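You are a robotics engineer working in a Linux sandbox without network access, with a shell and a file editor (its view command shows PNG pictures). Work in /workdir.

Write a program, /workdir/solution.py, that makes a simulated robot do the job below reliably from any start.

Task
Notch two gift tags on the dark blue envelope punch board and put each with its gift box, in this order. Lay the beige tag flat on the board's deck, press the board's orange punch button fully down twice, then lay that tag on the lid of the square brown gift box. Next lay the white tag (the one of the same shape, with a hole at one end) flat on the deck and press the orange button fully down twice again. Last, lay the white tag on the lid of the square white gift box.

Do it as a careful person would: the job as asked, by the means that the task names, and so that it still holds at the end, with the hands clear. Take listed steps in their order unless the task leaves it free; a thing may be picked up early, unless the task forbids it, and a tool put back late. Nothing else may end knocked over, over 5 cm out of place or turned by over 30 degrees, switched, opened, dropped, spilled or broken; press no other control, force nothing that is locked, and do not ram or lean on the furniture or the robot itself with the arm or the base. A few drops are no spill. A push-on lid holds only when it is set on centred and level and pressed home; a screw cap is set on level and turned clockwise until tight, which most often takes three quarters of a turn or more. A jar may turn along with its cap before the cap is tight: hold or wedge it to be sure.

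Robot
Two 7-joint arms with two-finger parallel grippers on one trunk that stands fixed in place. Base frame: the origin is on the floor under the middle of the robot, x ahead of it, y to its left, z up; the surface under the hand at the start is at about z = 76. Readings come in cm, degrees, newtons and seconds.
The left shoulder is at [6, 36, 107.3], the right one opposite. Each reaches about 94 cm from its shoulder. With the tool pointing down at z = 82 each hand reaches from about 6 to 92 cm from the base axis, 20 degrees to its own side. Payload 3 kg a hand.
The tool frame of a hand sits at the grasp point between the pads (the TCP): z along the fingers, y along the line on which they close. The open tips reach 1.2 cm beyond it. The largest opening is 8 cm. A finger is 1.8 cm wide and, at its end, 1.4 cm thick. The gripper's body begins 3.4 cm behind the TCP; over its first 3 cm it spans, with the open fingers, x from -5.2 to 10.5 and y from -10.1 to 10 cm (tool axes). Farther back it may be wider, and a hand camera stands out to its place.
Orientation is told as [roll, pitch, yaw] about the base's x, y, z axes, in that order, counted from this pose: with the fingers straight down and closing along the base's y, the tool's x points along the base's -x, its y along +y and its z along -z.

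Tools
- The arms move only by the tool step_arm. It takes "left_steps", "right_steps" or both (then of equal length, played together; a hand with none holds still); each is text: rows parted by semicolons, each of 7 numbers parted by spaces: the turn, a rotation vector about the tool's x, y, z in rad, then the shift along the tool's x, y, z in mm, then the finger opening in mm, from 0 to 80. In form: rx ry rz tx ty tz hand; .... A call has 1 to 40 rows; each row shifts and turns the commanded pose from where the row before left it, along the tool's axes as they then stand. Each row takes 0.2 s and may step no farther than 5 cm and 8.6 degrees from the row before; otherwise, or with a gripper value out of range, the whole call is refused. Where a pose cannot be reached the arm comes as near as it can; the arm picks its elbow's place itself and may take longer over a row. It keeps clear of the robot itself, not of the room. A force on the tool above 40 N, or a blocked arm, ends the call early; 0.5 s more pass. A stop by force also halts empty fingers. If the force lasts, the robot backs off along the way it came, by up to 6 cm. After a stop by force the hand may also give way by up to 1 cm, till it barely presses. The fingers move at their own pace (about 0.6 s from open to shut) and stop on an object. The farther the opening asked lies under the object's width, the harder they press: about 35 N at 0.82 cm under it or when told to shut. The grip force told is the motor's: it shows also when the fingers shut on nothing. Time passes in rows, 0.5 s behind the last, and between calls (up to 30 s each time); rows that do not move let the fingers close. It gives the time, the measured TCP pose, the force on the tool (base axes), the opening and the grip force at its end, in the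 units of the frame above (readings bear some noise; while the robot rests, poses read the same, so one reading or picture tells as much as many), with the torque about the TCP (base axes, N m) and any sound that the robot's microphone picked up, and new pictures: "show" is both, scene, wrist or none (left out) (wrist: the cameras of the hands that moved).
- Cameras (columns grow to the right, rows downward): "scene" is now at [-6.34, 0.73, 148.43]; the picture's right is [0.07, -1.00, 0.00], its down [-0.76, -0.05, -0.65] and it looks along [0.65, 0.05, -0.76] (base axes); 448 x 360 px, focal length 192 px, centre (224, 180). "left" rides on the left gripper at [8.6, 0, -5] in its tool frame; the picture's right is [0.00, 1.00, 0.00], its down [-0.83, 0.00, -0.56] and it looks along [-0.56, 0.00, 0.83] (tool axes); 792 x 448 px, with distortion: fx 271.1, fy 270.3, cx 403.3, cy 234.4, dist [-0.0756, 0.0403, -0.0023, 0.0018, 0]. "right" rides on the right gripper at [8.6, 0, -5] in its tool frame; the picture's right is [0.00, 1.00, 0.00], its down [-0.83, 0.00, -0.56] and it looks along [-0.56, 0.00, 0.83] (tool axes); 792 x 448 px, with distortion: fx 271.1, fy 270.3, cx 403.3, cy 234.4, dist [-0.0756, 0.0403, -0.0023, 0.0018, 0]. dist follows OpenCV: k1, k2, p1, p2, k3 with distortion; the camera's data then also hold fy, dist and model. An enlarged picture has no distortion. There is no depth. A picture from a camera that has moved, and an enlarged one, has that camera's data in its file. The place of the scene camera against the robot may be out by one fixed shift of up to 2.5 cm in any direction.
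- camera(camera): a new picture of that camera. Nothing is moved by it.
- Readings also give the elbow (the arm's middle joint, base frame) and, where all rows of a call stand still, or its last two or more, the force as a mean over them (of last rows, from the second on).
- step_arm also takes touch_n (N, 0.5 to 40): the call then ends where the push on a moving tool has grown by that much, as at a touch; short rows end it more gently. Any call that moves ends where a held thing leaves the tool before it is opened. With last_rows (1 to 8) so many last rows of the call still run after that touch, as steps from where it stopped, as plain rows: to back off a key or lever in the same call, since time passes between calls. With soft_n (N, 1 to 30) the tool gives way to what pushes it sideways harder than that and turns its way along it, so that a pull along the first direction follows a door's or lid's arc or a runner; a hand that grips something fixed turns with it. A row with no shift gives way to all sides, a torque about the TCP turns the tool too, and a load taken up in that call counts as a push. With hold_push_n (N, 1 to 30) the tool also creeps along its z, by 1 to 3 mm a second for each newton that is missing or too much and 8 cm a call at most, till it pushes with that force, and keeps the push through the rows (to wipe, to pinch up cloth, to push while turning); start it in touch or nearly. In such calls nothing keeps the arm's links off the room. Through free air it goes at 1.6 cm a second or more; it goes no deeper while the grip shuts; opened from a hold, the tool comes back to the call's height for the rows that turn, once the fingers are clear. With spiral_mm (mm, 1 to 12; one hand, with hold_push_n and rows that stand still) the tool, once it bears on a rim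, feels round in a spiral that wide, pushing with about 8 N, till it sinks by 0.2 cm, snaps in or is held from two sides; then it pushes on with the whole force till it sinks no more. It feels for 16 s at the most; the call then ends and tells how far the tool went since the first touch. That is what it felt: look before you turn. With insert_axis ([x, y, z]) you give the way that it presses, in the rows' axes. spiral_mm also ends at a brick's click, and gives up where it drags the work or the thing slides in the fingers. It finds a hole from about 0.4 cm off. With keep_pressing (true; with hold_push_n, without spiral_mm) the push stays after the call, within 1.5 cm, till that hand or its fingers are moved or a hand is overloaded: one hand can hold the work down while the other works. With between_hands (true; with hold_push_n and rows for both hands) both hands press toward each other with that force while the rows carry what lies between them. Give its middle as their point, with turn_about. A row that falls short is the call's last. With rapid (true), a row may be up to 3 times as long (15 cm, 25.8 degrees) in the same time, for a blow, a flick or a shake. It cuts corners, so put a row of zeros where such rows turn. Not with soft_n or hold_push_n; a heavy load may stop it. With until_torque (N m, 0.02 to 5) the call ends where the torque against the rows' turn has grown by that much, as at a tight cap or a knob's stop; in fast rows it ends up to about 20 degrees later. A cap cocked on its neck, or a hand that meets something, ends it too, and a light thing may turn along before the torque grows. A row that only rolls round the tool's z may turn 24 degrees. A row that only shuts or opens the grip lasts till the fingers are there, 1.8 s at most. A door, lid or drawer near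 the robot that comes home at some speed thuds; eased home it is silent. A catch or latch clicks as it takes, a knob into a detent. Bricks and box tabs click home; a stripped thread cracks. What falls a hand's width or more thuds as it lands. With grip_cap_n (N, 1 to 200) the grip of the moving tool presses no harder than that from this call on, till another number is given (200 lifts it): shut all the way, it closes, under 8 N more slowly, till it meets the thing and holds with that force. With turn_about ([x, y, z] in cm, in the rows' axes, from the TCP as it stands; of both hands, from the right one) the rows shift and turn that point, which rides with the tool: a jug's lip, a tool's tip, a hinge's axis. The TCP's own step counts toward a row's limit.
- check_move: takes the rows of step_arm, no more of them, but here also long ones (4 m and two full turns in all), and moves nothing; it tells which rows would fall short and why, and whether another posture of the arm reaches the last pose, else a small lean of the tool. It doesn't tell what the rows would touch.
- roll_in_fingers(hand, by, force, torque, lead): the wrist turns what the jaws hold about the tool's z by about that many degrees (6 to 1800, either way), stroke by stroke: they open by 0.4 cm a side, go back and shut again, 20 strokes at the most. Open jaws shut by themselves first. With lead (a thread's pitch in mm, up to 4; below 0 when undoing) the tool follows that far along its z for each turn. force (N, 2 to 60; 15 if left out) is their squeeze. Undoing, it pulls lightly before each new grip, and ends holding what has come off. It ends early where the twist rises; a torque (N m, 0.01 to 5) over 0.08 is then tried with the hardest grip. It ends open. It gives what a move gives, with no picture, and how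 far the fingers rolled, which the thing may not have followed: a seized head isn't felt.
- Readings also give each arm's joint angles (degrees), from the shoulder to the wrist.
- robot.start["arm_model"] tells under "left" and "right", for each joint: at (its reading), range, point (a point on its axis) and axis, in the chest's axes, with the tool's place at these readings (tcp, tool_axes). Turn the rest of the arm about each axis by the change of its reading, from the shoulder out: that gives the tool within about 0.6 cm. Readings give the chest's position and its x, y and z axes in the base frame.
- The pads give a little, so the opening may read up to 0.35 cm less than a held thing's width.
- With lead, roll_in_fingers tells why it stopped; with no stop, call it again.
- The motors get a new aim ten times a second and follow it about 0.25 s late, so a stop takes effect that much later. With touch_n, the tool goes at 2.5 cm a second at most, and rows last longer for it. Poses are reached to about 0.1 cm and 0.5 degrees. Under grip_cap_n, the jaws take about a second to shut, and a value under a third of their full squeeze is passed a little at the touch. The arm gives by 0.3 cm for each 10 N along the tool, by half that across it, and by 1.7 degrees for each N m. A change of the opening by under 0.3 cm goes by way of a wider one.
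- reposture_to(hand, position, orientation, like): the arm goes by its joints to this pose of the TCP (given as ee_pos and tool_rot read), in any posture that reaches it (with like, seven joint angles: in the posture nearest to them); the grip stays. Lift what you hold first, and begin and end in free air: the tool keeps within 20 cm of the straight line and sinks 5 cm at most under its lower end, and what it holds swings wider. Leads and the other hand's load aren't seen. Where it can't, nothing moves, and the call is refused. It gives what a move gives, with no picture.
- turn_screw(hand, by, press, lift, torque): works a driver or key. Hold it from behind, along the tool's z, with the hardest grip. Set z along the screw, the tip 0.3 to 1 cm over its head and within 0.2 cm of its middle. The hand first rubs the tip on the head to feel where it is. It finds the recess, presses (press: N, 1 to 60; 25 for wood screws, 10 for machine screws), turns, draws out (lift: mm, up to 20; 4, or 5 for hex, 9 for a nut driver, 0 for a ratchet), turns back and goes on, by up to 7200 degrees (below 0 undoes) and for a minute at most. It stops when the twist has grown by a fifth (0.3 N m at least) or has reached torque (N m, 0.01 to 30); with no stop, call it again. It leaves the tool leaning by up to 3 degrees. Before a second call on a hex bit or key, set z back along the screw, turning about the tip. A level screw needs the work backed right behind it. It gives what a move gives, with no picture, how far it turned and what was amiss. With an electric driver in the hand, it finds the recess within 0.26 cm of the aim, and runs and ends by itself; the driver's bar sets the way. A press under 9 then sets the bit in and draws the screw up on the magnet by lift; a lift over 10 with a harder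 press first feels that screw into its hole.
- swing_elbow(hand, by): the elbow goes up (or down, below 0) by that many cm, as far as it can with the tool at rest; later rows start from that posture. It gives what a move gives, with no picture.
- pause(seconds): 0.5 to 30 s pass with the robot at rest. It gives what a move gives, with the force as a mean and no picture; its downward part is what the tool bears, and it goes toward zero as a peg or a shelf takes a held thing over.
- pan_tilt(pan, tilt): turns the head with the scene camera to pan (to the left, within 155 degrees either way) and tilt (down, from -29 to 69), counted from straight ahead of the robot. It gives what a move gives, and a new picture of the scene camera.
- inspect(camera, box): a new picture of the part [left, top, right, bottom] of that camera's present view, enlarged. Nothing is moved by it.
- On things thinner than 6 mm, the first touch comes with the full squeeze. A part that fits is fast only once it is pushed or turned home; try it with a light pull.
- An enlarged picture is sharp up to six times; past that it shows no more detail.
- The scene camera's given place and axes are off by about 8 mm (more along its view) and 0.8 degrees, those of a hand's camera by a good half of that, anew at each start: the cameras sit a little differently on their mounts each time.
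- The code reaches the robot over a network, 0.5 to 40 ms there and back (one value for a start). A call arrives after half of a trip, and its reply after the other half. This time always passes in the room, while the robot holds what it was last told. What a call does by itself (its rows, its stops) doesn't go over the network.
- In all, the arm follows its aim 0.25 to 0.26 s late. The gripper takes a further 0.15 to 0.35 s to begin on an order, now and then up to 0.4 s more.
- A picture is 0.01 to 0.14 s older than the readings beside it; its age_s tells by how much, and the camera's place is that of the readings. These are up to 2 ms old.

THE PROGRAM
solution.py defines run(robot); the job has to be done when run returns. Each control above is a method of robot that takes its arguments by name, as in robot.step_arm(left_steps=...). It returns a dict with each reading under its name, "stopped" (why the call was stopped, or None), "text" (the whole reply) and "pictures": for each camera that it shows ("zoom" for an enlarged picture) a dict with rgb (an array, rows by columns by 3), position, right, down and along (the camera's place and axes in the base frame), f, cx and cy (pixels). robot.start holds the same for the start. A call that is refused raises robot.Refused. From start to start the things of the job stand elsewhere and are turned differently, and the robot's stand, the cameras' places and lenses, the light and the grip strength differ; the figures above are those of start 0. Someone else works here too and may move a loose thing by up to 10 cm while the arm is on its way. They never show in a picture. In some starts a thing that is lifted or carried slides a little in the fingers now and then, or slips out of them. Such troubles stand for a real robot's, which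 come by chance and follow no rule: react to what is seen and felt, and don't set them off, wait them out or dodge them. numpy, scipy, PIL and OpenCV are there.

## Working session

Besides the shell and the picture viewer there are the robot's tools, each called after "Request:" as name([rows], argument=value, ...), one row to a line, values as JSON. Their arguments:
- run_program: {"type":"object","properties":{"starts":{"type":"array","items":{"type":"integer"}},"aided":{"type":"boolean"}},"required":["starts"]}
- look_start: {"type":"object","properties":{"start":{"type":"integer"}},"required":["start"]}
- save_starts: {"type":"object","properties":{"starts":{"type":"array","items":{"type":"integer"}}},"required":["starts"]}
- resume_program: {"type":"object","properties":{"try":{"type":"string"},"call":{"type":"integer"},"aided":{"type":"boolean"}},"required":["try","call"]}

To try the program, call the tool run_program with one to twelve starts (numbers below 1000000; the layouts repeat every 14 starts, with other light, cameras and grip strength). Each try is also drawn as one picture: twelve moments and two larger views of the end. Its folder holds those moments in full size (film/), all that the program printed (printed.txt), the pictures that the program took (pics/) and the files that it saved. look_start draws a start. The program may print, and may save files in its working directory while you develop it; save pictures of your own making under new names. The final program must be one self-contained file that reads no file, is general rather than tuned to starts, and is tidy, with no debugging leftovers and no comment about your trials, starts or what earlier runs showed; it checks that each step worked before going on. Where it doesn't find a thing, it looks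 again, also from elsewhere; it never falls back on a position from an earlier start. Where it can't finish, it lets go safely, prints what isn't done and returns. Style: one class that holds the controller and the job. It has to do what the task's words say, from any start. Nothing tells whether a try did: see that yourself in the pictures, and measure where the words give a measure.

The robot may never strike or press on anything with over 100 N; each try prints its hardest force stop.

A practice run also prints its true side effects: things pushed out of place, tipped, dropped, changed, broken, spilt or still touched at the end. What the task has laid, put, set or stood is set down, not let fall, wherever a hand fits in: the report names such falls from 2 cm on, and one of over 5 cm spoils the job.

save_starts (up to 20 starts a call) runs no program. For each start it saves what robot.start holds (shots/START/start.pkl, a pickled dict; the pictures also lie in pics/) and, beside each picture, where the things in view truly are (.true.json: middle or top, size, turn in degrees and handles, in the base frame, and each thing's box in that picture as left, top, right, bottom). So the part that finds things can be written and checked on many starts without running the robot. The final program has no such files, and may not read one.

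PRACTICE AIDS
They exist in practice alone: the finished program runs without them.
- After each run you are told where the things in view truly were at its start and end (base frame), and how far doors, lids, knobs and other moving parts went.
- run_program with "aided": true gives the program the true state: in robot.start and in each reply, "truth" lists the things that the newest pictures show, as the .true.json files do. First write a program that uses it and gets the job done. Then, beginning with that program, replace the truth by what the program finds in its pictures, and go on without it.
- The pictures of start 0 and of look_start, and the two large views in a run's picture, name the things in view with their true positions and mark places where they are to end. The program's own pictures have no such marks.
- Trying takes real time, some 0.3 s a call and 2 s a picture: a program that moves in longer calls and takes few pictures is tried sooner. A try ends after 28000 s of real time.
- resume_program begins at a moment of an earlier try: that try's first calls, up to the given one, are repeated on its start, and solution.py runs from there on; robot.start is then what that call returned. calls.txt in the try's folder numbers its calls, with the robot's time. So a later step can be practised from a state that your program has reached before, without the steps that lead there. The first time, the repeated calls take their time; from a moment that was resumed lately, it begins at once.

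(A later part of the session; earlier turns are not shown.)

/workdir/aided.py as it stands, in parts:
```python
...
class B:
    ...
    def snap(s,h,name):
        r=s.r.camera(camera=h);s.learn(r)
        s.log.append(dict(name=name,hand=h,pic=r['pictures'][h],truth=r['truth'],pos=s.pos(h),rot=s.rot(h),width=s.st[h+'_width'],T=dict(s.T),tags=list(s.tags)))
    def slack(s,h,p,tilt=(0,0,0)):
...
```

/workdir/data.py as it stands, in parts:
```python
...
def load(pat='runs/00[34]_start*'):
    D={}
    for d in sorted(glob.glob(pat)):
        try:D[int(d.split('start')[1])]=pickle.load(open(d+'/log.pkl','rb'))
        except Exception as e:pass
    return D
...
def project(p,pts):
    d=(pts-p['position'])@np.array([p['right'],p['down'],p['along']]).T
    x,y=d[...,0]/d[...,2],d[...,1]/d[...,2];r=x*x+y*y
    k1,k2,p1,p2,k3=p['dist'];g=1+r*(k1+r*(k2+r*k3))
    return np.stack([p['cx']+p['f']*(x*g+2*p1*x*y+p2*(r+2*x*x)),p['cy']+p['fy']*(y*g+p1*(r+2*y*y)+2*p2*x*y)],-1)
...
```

View /workdir/v/m.png

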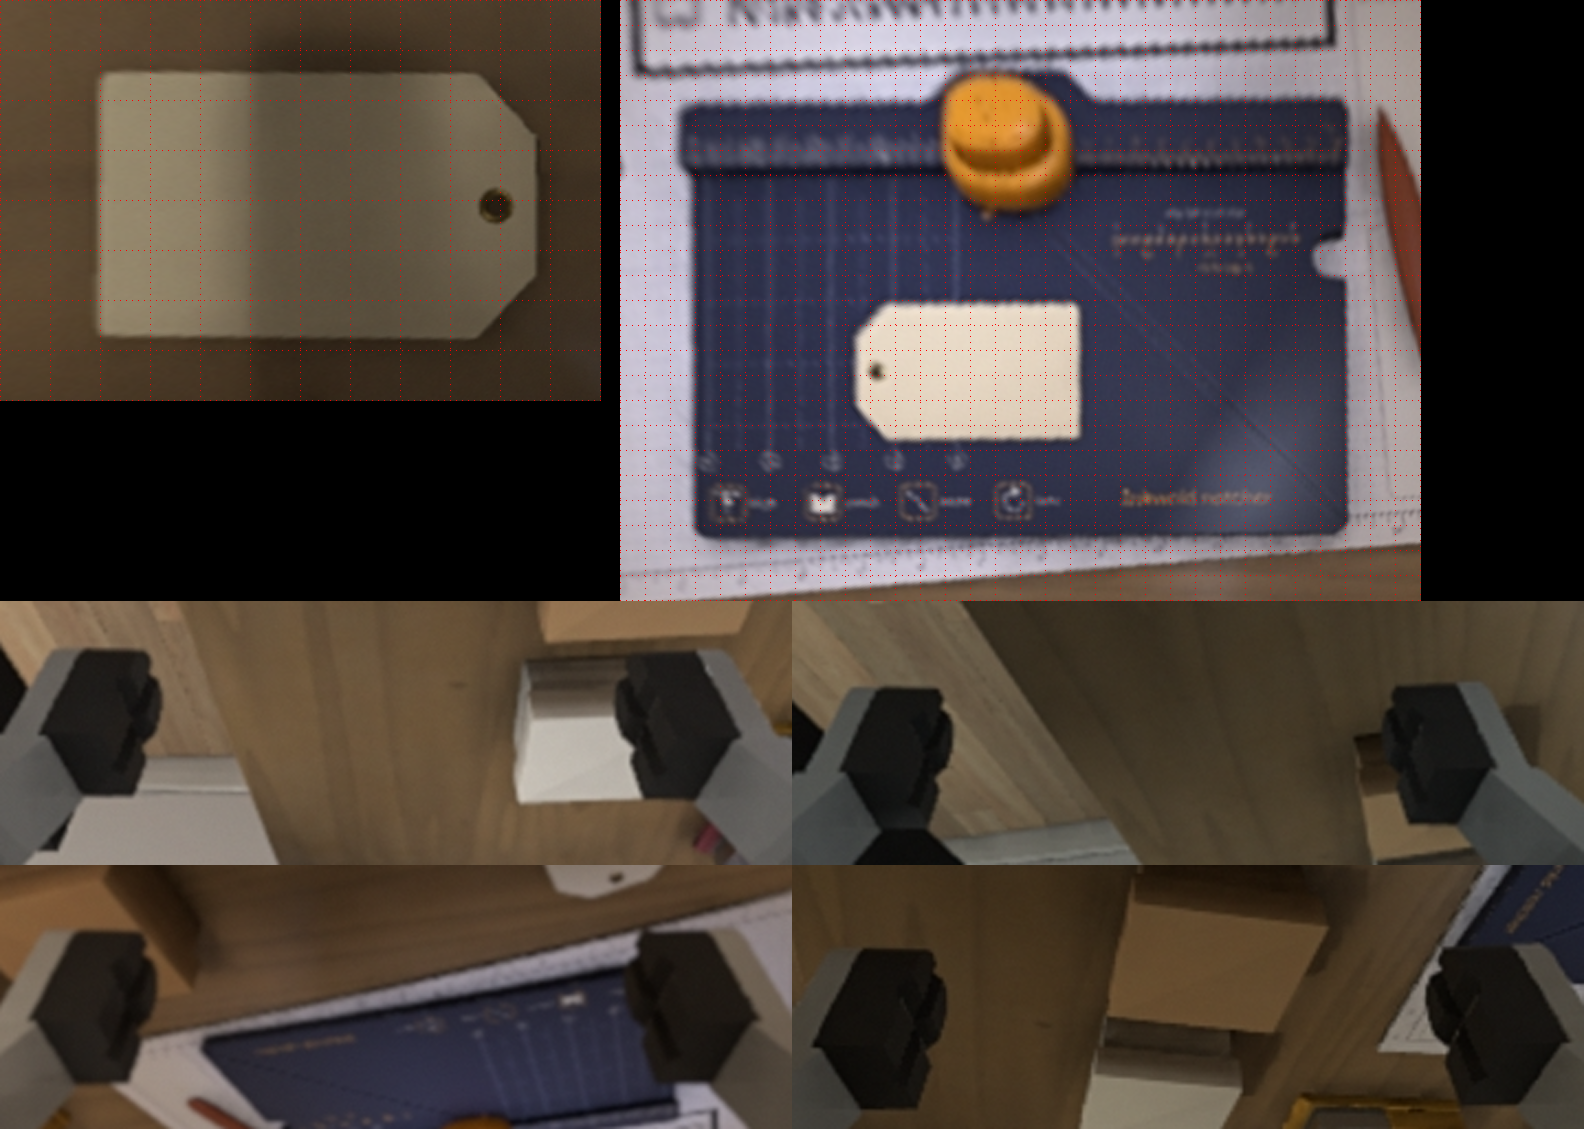

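```bash
cd /workdir; cat > gt.py <<'E'
# ground-truth hand-eye errors from the true tag poses (offline study only)
from data import *
from scipy.optimize import least_squares
from scipy.spatial.transform import Rotation as Rot
TAG=np.array([(-4.5,-2.7),(3.2,-2.7),(4.5,-1.4),(4.5,1.4),(3.2,2.7),(-4.5,2.7)])
def outline(poly,step=0.3):
    P=[];N=[]
    for a,b in zip(poly,np.roll(poly,-1,0)):
        L=np.linalg.norm(b-a);n=max(2,int(L/step));t=(np.arange(n)+.5)/n
        t=t[(t*L>0.2)&((1-t)*L>0.2)]
        P+=list(a+t[:,None]*(b-a));N+=[np.array([b[1]-a[1],a[0]-b[0]])/L]*len(t)
    return np.c_[P,np.zeros(len(P))],np.c_[N,np.zeros(len(N))]
P0,N0=outline(TAG)
def cam(p,x):
    A=np.array([p['right'],p['down'],p['along']]);q=dict(p)
    q['position']=p['position']+x[:3]@A
    q['right'],q['down'],q['along']=Rot.from_rotvec(x[3:6]).as_matrix()@A
    return q
D=load();G={}
for s,log in D.items():
    if s in(1,2,10):continue
    for h in ('left','right'):
        obs=[]
        for e in log:
            if e['hand']!=h:continue
            if e['name'] in('taghover','survey','laid_deck','board','laid_brow','box'):
                for t in e['truth']:
                    if t['name']=='chipboard tag' and t['tilt']==0 and not(t['centre'][2]>79 and t['centre'][1]<-20):
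                        R=Rot.from_euler('z',t['yaw'],degrees=True).as_matrix()
                        P=P0@R.T+t['centre']+[0,0,0.05];uv=project(e['pic'],P)
                        if uv[:,0].min()>60 and uv[:,0].max()<730 and uv[:,1].min()>10 and uv[:,1].max()<305:
                            obs.append((e['pic'],cv2.GaussianBlur(np.log(e['pic']['rgb'].astype(np.float32).mean(2)+8),(0,0),0.8),P,N0@R.T))
        x=np.zeros(6)
        for reach in (14,10,6,3,3):
            M=[]
            for p,im,P,N in obs:
                q=cam(p,x);uv=project(q,P);T=project(q,P+0.05*np.cross([0,0,1],N))-uv;n=np.c_[T[:,1],-T[:,0]];n/=np.linalg.norm(n,axis=1)[:,None]
                n*=np.sign((n*(project(q,P+0.05*N)-uv)).sum(1))[:,None]
                ss=np.arange(-reach,reach+.1,0.25);S=(uv[:,None]+ss[None,:,None]*n[:,None]).astype(np.float32)
                v=cv2.remap(im,S[...,0],S[...,1],cv2.INTER_CUBIC);g=-np.gradient(cv2.GaussianBlur(v,(0,0),2,sigmaY=0.01),axis=1)
                k=g.argmax(1);M.append((uv+ss[k][:,None]*n,n))
            f=lambda x:np.concatenate([((project(cam(o[0],x),o[2])-m[0])*m[1]).sum(1) for o,m in zip(obs,M)])
            r=least_squares(f,x,loss='cauchy',f_scale=1,x_scale=[1,1,1,.02,.02,.02]);x=r.x
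        G[s,h]=x;print(s,h,len(obs),np.round(x[:3],2),np.round(np.degrees(x[3:]),2),round(np.median(abs(r.fun)),2))
pickle.dump(G,open('gt.pkl','wb'))
# mean pad picture on a tool-fixed plane
acc=[]
for (s,h),x in G.items():
    for e in [e for e in D[s] if e['hand']==h and e['name'] in('taghover','survey','box','board')]:
        q=cam(e['pic'],x);y,z=np.meshgrid(np.arange(-8,8,0.01),np.arange(-2.5,2.5,0.01))
        P=e['pos']+np.stack([0*y+0.9,y,z],-1)@e['rot'].T;uv=project(q,P).astype(np.float32)
        im=cv2.remap(q['rgb'],uv[...,0],uv[...,1],cv2.INTER_LINEAR).astype(float);acc.append(im/im.mean())
m=np.clip(np.median(acc,0)*130,0,255).astype(np.uint8)
for x in range(0,1600,100):m[::6,x]=(255,0,0)
for y in range(50,500,100):m[y,::6]=(255,0,0)
cv2.imwrite('v/m.png',m[:,:,::-1])
E
python3 gt.py
```

```text
bash:  1541 Killed                     python3 gt.py
```

View /workdir/v/m.png

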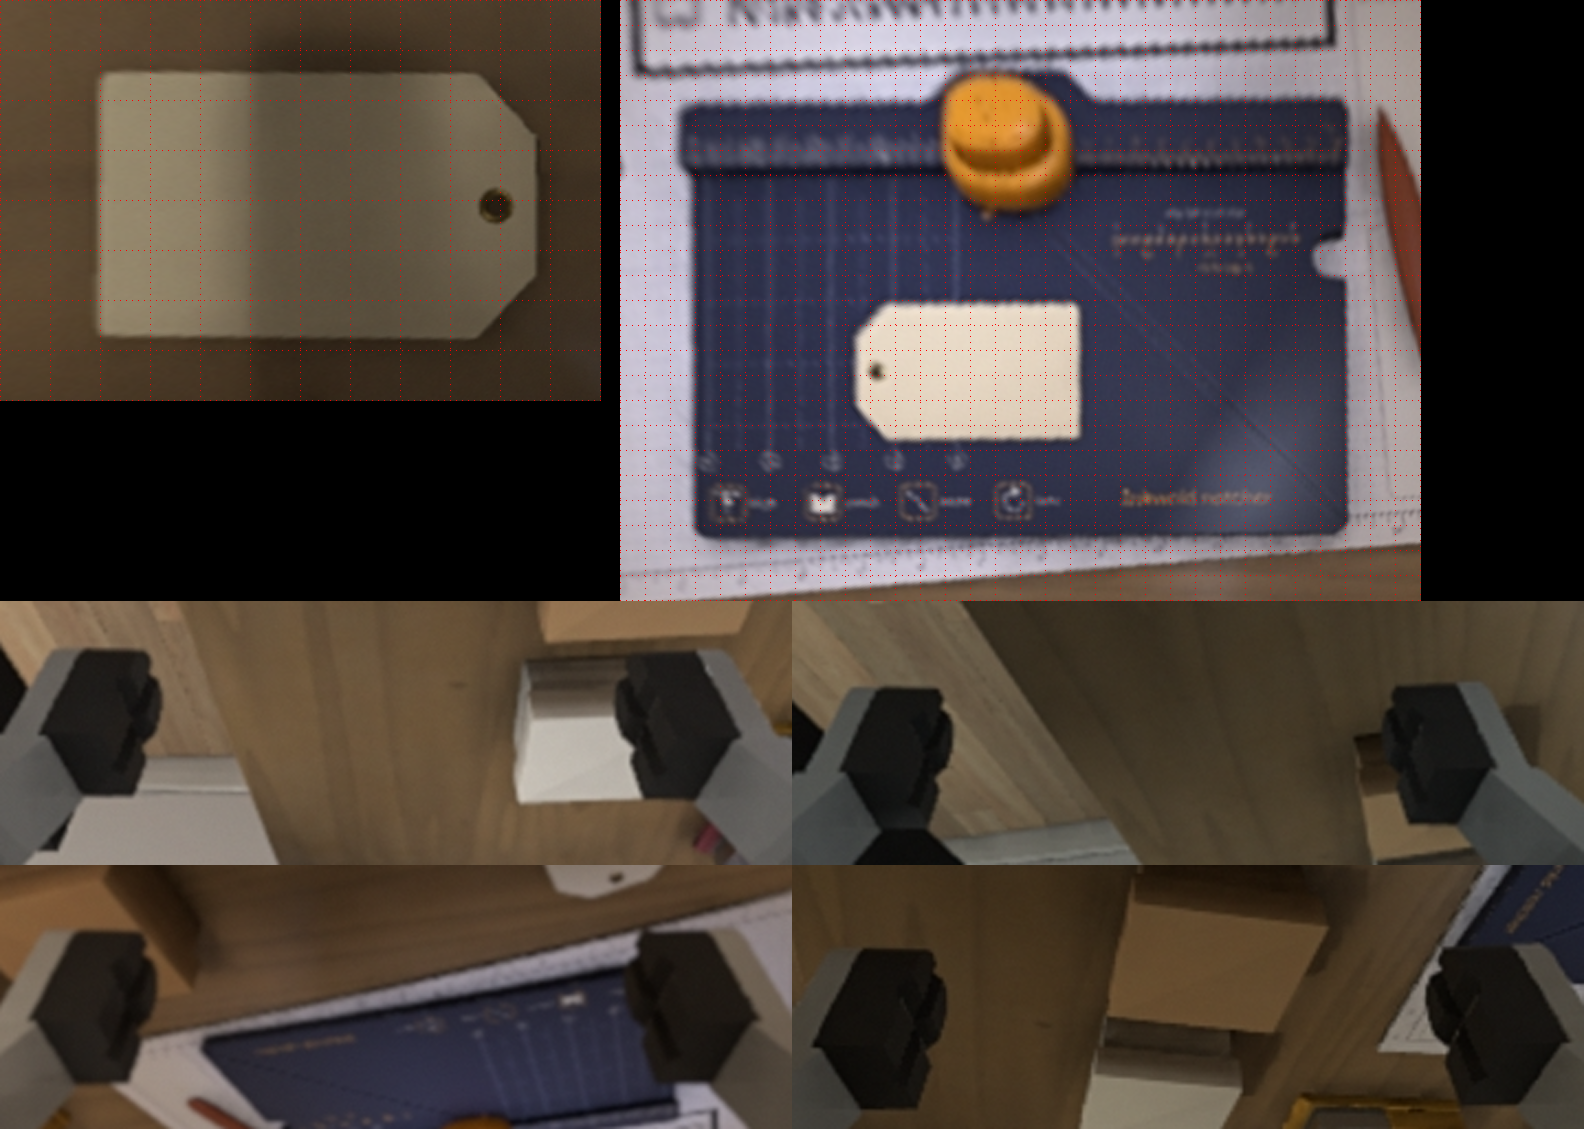

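```bash
cd /workdir; free -m | head -2; cat /sys/fs/cgroup/memory.max 2>/dev/null; sed -i 's/np.arange(-8,8,0.01),np.arange(-2.5,2.5,0.01)/np.arange(-8,8,0.02),np.arange(-2.5,2.5,0.02)/; s/astype(float);acc.append(im\/im.mean())/astype(np.float32);acc.append((im\/im.mean()).astype(np.float16))/; s/^m=np.clip(np.median(acc,0)\*130,0,255).astype(np.uint8)/m=cv2.resize(np.clip(np.median(acc,0).astype(float)*130,0,255).astype(np.uint8),None,fx=2,fy=2)/' gt.py; rm v/m.png; python3 gt.py
```

```text
               total        used        free      shared  buff/cache   available
Mem:            3987         264        3815          13          63        3723
11 left 7 [ 0.09 -0.07  0.35] [ 0.25 -0.16 -0.53] 0.26
11 right 8 [-0.2   0.33  0.44] [ 0.6   0.06 -0.12] 0.47
12 left 7 [0.12 0.11 0.64] [ 0.48 -0.02  0.2 ] 0.5
12 right 8 [ 0.11  0.18 -0.39] [-0.33 -0.48  0.25] 0.26
13 left 9 [ 0.27 -0.28 -0.77] [ 0.88  0.22 -0.23] 0.5
13 right 7 [0.02 0.01 0.12] [-0.29 -0.39 -0.42] 0.26
3 left 8 [ 0.07 -0.61 -0.4 ] [ 0.17 -0.41 -0.43] 0.25
3 right 8 [-0.05 -0.02  0.  ] [-0.06  0.12 -0.17] 0.5
4 left 7 [ 0.54 -0.11 -0.3 ] [ 0.23 -0.28  0.08] 0.49
4 right 10 [ 0.28 -0.05 -0.16] [-0.13  0.15 -0.14] 0.26
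5 left 6 [-0.14  0.09  0.71] [-0.26 -0.15 -0.07] 0.27
5 right 12 [0.23 0.06 0.35] [ 0.56 -0.09 -0.48] 0.5
6 left 7 [-0.19  0.37  0.16] [-0.04 -0.13  0.13] 0.25
6 right 8 [0.43 0.02 0.09] [0.68 0.31 0.05] 0.26
7 left 7 [ 0.51 -0.35 -0.23] [0.97 0.19 0.45] 0.26
7 right 8 [-0.43 -0.39  0.39] [0.07 0.29 0.55] 0.5
8 left 7 [-0.08  0.18  0.47] [-0.15  0.02  0.14] 0.5
8 right 12 [-0.22 -0.01  0.23] [0.33 0.16 0.23] 0.27
9 left 6 [0.   0.09 0.05] [0.87 0.16 0.12] 0.5
9 right 8 [-0.17  0.13 -0.21] [ 0.14  0.03 -0.39] 0.5
```

View /workdir/v/m.png

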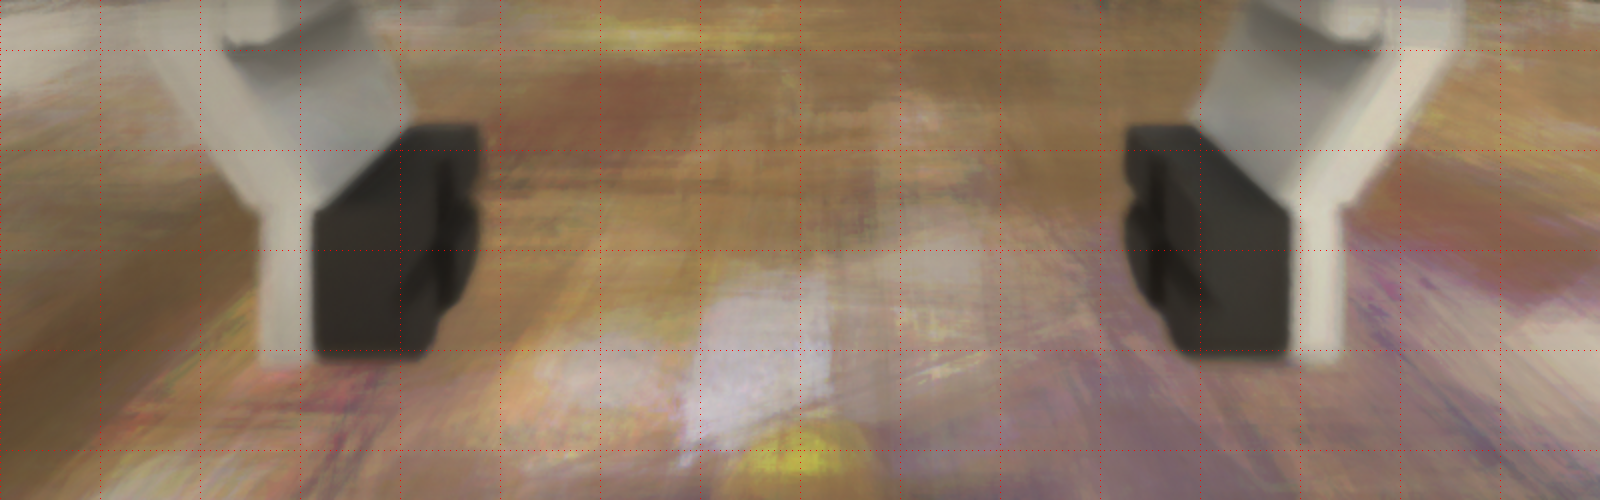

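```bash
cd /workdir; mkdir -p src; cat > src/head.py <<'E'
"""Notch two gift tags on the envelope punch board and lay each on its gift box.

Lengths are in cm, angles in degrees and forces in N, all in the robot's base frame.
Things are found by fitting their outlines to the edges in the hand cameras' pictures.
"""
from types import SimpleNamespace

import cv2
import numpy as np
from scipy.spatial.transform import Rotation

UP = np.array([0.0, 0.0, 1.0])
FINGERS_DOWN = np.diag([-1.0, 1.0, -1.0])
SIDE = {"left": 1, "right": -1}
OTHER_HAND = {"left": "right", "right": "left"}
JOBS = (("beige tag", "brown box"), ("white tag", "white box"))

# Heights: the table's rough one, the others above the table.
TABLE_HEIGHT = 76.0
TAG_HEIGHT = 0.2
PAD_HEIGHT = 0.4
DECK_HEIGHT = 1.2
LID_HEIGHT = 3.7
BUTTON_HEIGHT = 3.7

# Outlines run anticlockwise round a thing's middle; a tag's x points to its eyelet,
# the board's x to its button.
TAG = ((-4.5, -2.7), (3.2, -2.7), (4.5, -1.4), (4.5, 1.4), (3.2, 2.7), (-4.5, 2.7))
LID = ((-3.8, -3.8), (3.8, -3.8), (3.8, 3.8), (-3.8, 3.8))
BOARD = ((-9.3, -13.1), (7.9, -13.1), (7.9, -3.3), (9.2, -1.9), (9.2, 1.9), (7.9, 3.3),
         (7.9, 13.1), (-9.3, 13.1))
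EYELET = (3.65, 0.0, 0.0)
BUTTON = (5.9, 0.1, 0.0)
DECK_MIDDLE = (-2.6, 1.0, 0.0)
TAG_WIDTH = 5.4
BUTTON_TRAVEL = 0.8

# The gripper, in tool axes. FINGER_PAD is the dark pad of a fully open finger, as
# (y, z) on the finger's face toward the camera.
FINGERTIP = 1.23
FINGER_HALF_WIDTH = 0.9
FINGER_THICKNESS = 1.4
FINGER_PAD = ((3.24, -1.25), (3.92, -1.25), (4.885, -0.38), (4.875, 1.09), (3.79, 1.09))

# How far a fit may move a pose: x, y, z in cm, then about these axes in radians.
FIT_ON_PLANE = (3.0, 3.0, 0.02, 1e-4, 1e-4, 0.5)
FIT_LEVEL = (3.0, 3.0, 1.0, 1e-4, 1e-4, 0.5)
FIT_FREE = (3.0, 3.0, 2.0, 0.3, 0.3, 0.5)
FIT_SHIFT = (1.0, 1.0, 1.0, 0.01, 0.01, 0.01)


class TagJob:
    """The controller of both arms and their cameras, and the job that it does."""

E
cat > src/geom.py <<'E'
    # ---------------------------------------------------------------- geometry

    @staticmethod
    def heading(angle):
        return np.array([np.cos(np.radians(angle)), np.sin(np.radians(angle)), 0.0])

    @staticmethod
    def wrap(angle, middle=0.0, period=360.0):
        return (angle - middle + period / 2) % period - period / 2 + middle

    @staticmethod
    def turned(yaw):
        return Rotation.from_euler("z", yaw, degrees=True).as_matrix()

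    @staticmethod
    def pose(pos, rot):
        return SimpleNamespace(pos=np.array(pos, float), rot=np.array(rot, float))

    @staticmethod
    def yaw_of(thing):
        return np.degrees(np.arctan2(thing.rot[1, 0], thing.rot[0, 0]))

    @staticmethod
    def tilt_of(thing):
        return np.degrees(np.arccos(min(1.0, abs(thing.rot[2, 2]))))

    @staticmethod
    def apart(one, other):
        return np.linalg.norm((one - other)[..., :2], axis=-1)

    @staticmethod
    def outline(corners, spacing, closed=True):
        """Points along a polygon's sides, away from its corners, and their outward normals."""
        corners = np.c_[corners, np.zeros(len(corners))]
        sides = list(zip(corners, np.roll(corners, -1, axis=0)))
        points, normals = [], []
        for start, end in sides if closed else sides[:-1]:
            length = np.linalg.norm(end - start)
            along = (end - start) / length
            for at in np.linspace(0.6 * spacing, length - 0.6 * spacing, round(length / spacing)):
                points.append(start + at * along)
                normals.append(np.cross(along, UP))
        return np.array(points), np.array(normals)

    @staticmethod
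    def patch(half_x, half_y, spacing):
        """A grid of points over a rectangle round the origin, rows along y."""
        nx, ny = round(half_x / spacing), round(half_y / spacing)
        x, y = np.meshgrid(np.arange(-nx, nx + 1), np.arange(-ny, ny + 1))
        return np.stack([x, y, 0 * x], axis=-1) * spacing

E
cat > src/vision.py <<'E'
    # ------------------------------------------------------------------ pictures

    def look(self, hand):
        """A new picture of a hand's camera, with its gradients and what the hand hides."""
        picture = self.robot.camera(camera=hand)["pictures"][hand]
        tool = self.tool(hand)
        colour = np.log(cv2.GaussianBlur(picture["rgb"].astype(np.float32), (0, 0), 1.0) + 10)
        view = SimpleNamespace(
            tool=tool, colour=colour,
            origin=np.array(picture["position"]) + tool.rot @ self.camera_error[hand],
            axes=np.array([picture["right"], picture["down"], picture["along"]]),
            focal=np.array([picture["f"], picture.get("fy", picture["f"])]),
            centre=np.array([picture["cx"], picture["cy"]]),
            lens=picture.get("dist", np.zeros(5)),
            slope_u=cv2.Sobel(colour, cv2.CV_32F, 1, 0) / 8,
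            slope_v=cv2.Sobel(colour, cv2.CV_32F, 0, 1) / 8,
            clear=np.zeros(colour.shape[:2], np.float32))
        view.clear[3:-3, 3:-3] = 1
        half = self.width(hand) / 2
        finger = np.array([(0.8 * half - 0.2, -1.5), (0.8 * half - 0.2, 0.5), (half - 0.5, 1.35),
                           (half + 1.7, 1.35), (half + 1.7, -0.3), (half + 3.0, -2.0),
                           (half + 3.0, -3.8), (half - 0.3, -3.8)])
        for side in (1, -1):
            self.hide(view, np.c_[np.full(len(finger), FINGER_HALF_WIDTH), finger * (side, 1)])
        return view

    def hide(self, view, corners):
        """Leave a polygon, given in tool axes, out of all fits to this view."""
        pixels = self.project(view, view.tool.pos + np.array(corners) @ view.tool.rot.T)
        cv2.fillPoly(view.clear, [pixels.round().astype(np.int32)], 0)

    @staticmethod
    def project(view, points):
        local = (points - view.origin) @ view.axes.T
        depth = np.maximum(local[..., 2], 1e-3)
        x, y = np.clip(local[..., 0] / depth, -3, 3), np.clip(local[..., 1] / depth, -3, 3)
        k1, k2, p1, p2, k3 = view.lens
        r2 = x * x + y * y
        radial = 1 + r2 * (k1 + r2 * (k2 + r2 * k3))
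        bent = np.stack([x * radial + 2 * p1 * x * y + p2 * (r2 + 2 * x * x),
                         y * radial + 2 * p2 * x * y + p1 * (r2 + 2 * y * y)], axis=-1)
        return view.centre + view.focal * bent

    @staticmethod
    def sample(image, pixels):
        grid = np.asarray(pixels, np.float32)
        grid = grid if grid.ndim == 3 else grid.reshape(1, -1, 2)
        values = cv2.remap(image, grid, None, cv2.INTER_LINEAR, borderMode=cv2.BORDER_REPLICATE)
        return values.reshape(pixels.shape[:-1] + image.shape[2:])

    def colours(self, view, thing, points):
        """The log colours at those of these points of a thing that are in view."""
        pixels = self.project(view, thing.pos + np.reshape(points, (-1, 3)) @ thing.rot.T)
        return self.sample(view.colour, pixels)[self.sample(view.clear, pixels) > 0.99]

    def search(self, view, shape, plane, reach, turns, cell, count):
        """The poses in a plane, within reach of its origin, where edges best follow a shape."""
        points, normals = shape
        rim = int(np.linalg.norm(points, axis=1).max() / cell) + 2
        half = (round(reach / cell) + rim) * cell
        pixels = self.project(view, plane.pos + self.patch(half, half, cell) @ plane.rot.T)
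        flat = cv2.GaussianBlur(self.sample(view.colour, pixels), (0, 0), 0.6)
        clear = cv2.erode(self.sample(view.clear, pixels), np.ones((3, 3)))
        gx, gy = cv2.Sobel(flat, cv2.CV_32F, 1, 0) / 8, cv2.Sobel(flat, cv2.CV_32F, 0, 1) / 8
        xx, yy, xy = (gx * gx).mean(axis=2), (gy * gy).mean(axis=2), (gx * gy).mean(axis=2)
        field = np.dstack([xx - yy, 2 * xy]) * (clear / (xx + yy + 0.02 ** 2))[..., None]
        field = cv2.GaussianBlur(field, (0, 0), 0.7)
        scores = []
        for turn in turns:
            rot = self.turned(turn)
            column, row = ((points @ rot.T)[:, :2] / cell + rim).round().astype(int).T
            nx, ny = (normals @ rot.T)[:, :2].T
            stencil = np.zeros((2 * rim + 1, 2 * rim + 1, 3), np.float32)
            np.add.at(stencil, (row, column), np.c_[nx * nx - ny * ny, 2 * nx * ny, nx * 0 + 1])
            agree = cv2.matchTemplate(field, stencil[..., :2].copy(), cv2.TM_CCORR)
            seen = cv2.matchTemplate(clear, stencil[..., 2].copy(), cv2.TM_CCORR)
            scores.append(agree / np.maximum(seen, 0.7 * len(points)))
        best, best_turn = np.max(scores, axis=0), np.argmax(scores, axis=0)
        peaks = np.argwhere((best == cv2.dilate(best, np.ones((7, 7)))) & (best > 0.25))
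        poses = []
        for row, column in sorted(peaks, key=lambda peak: -best[tuple(peak)])[:count]:
            offset = np.array([column, row, 0]) * cell - np.array([1, 1, 0]) * (half - rim * cell)
            poses.append(self.pose(plane.pos + plane.rot @ offset,
                                   plane.rot @ self.turned(turns[best_turn[row, column]])))
        return poses

    def edges_near(self, view, points, tangents, reach):
        """For each point: the image normal, the offset of the best edge along it, its quality."""
        pixels = self.project(view, points)
        along = self.project(view, points + 0.05 * tangents) - pixels
        normal = along[:, ::-1] * (1, -1) / (np.linalg.norm(along, axis=1)[:, None] + 1e-9)
        offsets = np.linspace(-reach, reach, int(6 * reach) + 1)
        rays = pixels[:, None] + offsets[:, None] * normal[:, None]
        du, dv = self.sample(view.slope_u, rays), self.sample(view.slope_v, rays)
        nu, nv = normal[:, 0, None, None], normal[:, 1, None, None]
        across = ((du * nu + dv * nv) ** 2).mean(axis=2)
        askew = ((du * nv - dv * nu) ** 2).mean(axis=2)
        quality = np.maximum(across - askew, 0) / (across + askew + 0.015 ** 2)
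        across = cv2.GaussianBlur(across, (7, 1), 1.5)
        quality *= across == cv2.dilate(across, np.ones((1, 7)))
        quality[:, [0, -1]] = 0
        best = np.argmax(quality * np.exp(-(offsets / reach) ** 2), axis=1)
        seen = self.sample(view.clear, rays).min(axis=1) > 0.99
        return normal, offsets[best], quality[np.arange(len(best)), best] * seen, seen

    def fit(self, view, shape, start, freedom):
        """Settle a shape on the edges near it; support tells how well they bear it out."""
        points, normals = shape
        thing = self.pose(start.pos, start.rot)
        scale = view.focal[0] / np.linalg.norm(start.pos - view.origin)
        moved, prior = np.zeros(6), np.diag(np.power(freedom, -2.0))
        for reach in (0.5, 0.4, 0.3, 0.2, 0.1, 0.1):
            arms = points @ thing.rot.T
            at, tangents = thing.pos + arms, np.cross(UP, normals) @ thing.rot.T
            normal, offset, quality, seen = self.edges_near(
                view, at, tangents, max(2.5, reach * scale))
            pixels = self.project(view, at)
            shift = np.stack([((self.project(view, at + 0.01 * axis) - pixels) * normal).sum(1)
                              for axis in np.eye(3)], axis=1) / 0.01
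            jacobian = np.c_[shift, np.cross(arms, shift)]
            miss = offset / 3
            for _ in range(4):
                weighted = jacobian.T * (0.3 * quality / (1 + miss ** 2))
                step = np.linalg.solve(weighted @ jacobian + prior,
                                       weighted @ offset - prior @ moved)
                miss = offset - jacobian @ step
            moved += step
            thing.pos += step[:3]
            thing.rot = Rotation.from_rotvec(step[3:]).as_matrix() @ thing.rot
        tolerance = max(1.2, 0.08 * scale)
        thing.seen = seen.mean()
        thing.support = (quality / (1 + (miss / tolerance) ** 4)).sum() / max(seen.sum(), 1)
        return thing

    def calibrate(self, hand):
        """Find how far the camera is off its given place, from where it sees the open fingers."""
        view = self.look(hand)
        view.clear[:] = 1
        points, normals = self.outline(FINGER_PAD, 0.1, closed=False)
        shape = np.r_[points, points * (-1, 1, 1)], np.r_[normals, normals * (-1, 1, 1)]
        face = self.pose(view.tool.pos + FINGER_HALF_WIDTH * view.tool.rot[:, 0],
                         view.tool.rot[:, [1, 2, 0]])
        fits = [self.fit(view, shape, found, FIT_SHIFT)
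                for depth in np.arange(-1.2, 1.3, 0.3)
                for found in self.search(
                    view, shape, self.pose(face.pos + depth * face.rot[:, 2], face.rot),
                    1.6, [0], 0.05, 1)]
        pads = max(fits, key=lambda found: found.support, default=None)
        if pads is None or pads.support < 0.55:
            return False
        self.camera_error[hand] += view.tool.rot.T @ (face.pos - pads.pos)
        return True

E
cat > tv.py <<'E'
# offline harness: plays logged pictures to the vision code
import numpy as np,time,sys
from data import *
def build(parts):
    ns={};exec(''.join(open(f'src/{p}.py').read() for p in parts),ns);return ns
class Cam:
    def camera(s,camera):return {'pictures':{camera:s.e['pic']}}
def make(ns):
    J=ns['TagJob'];j=J.__new__(J);j.robot=Cam();j.camera_error={'left':np.zeros(3),'right':np.zeros(3)};j.table=76.0;j.known={}
    j.tool=lambda h:j.pose(j.robot.e['pos'],j.robot.e['rot']);j.width=lambda h:j.robot.e['width']
    return j
E
cat > t1.py <<'E'
from tv import *
ns=build(['head','geom','vision']);D=load();G=pickle.load(open('gt.pkl','rb'))
E=[]
for (s,h),x in G.items():
    out=[]
    for e in [e for e in D[s] if e['hand']==h and e['name'] in('survey','taghover','box')][:3]:
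        j=make(ns);j.robot.e=e;t=time.time();ok=j.calibrate(h)
        p=e['pic'];A=np.array([p['right'],p['down'],p['along']]);g=e['rot'].T@(x[:3]@A)
        out.append(f'{ok} {np.round(j.camera_error[h]-g,2)}');E.append(j.camera_error[h]-g)
    print(s,h,*out,round(time.time()-t,1))
print(np.mean(E,0),np.std(E,0))
E
python3 t1.py
```

```text
11 left True [-0.16 -0.01 -0.05] True [-0.06  0.   -0.07] True [-0.08  0.04 -0.08] 0.6
11 right True [-0.08 -0.03 -0.07] True [-0.09 -0.02 -0.12] True [-0.07 -0.07 -0.08] 0.5
12 left True [-0.11  0.03 -0.09] True [ 0.01 -0.   -0.11] True [-0.    0.05 -0.11] 0.5
12 right True [0.04 0.12 0.12] True [0.06 0.1  0.11] True [0.04 0.1  0.08] 0.6
13 left True [-0.12 -0.12 -0.12] True [-0.   -0.17 -0.11] True [-0.01 -0.16 -0.15] 0.7
13 right True [0.07 0.12 0.1 ] True [0.06 0.1  0.09] True [0.04 0.07 0.06] 0.6
3 left True [-0.05  0.1  -0.11] True [ 0.02  0.01 -0.13] True [ 0.02  0.03 -0.13] 0.6
3 right True [-0.05 -0.01  0.01] True [ 0.08 -0.08 -0.05] True [ 0.07 -0.05 -0.03] 0.8
4 left True [ 0.03  0.16 -0.03] True [ 0.06  0.11 -0.  ] True [ 0.02  0.04 -0.  ] 0.7
4 right True [ 0.03 -0.05  0.06] True [ 0.05 -0.05  0.03] True [ 0.   -0.06  0.05] 0.7
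5 left True [ 0.18 -0.09 -0.02] True [ 0.09 -0.05 -0.  ] True [ 0.1  -0.08 -0.06] 0.7
5 right True [-0.2  -0.12 -0.1 ] True [-0.19 -0.11 -0.14] True [-0.07 -0.04 -0.11] 0.6
6 left True [0.16 0.03 0.1 ] True [0.07 0.02 0.08] True [0.06 0.02 0.07] 0.7
6 right True [ 0.02 -0.09 -0.12] True [ 0.04 -0.1  -0.19] True [ 0.02 -0.02 -0.14] 0.7
7 left True [-0.14 -0.13 -0.22] True [-0.02 -0.19 -0.23] True [-0.03 -0.17 -0.23] 0.7
7 right True [ 0.05  0.04 -0.07] True [ 0.06  0.02 -0.07] True [ 0.06 -0.02 -0.07] 0.7
8 left True [ 0.18 -0.08 -0.03] True [ 0.16 -0.09 -0.04] True [ 0.19 -0.05 -0.09] 0.7
8 right True [-0.05  0.01  0.01] True [-0.   -0.01 -0.01] True [ 0.04  0.04 -0.01] 0.6
9 left True [-0.13 -0.02 -0.08] True [-0.03 -0.09 -0.05] True [-0.17 -0.05 -0.08] 0.7
9 right True [ 0.09  0.01 -0.07] True [ 0.09  0.04 -0.1 ] True [ 0.08 -0.04 -0.1 ] 0.7
[ 0.00909442 -0.018657   -0.05115461] [0.0896947  0.07907161 0.08451922]
```

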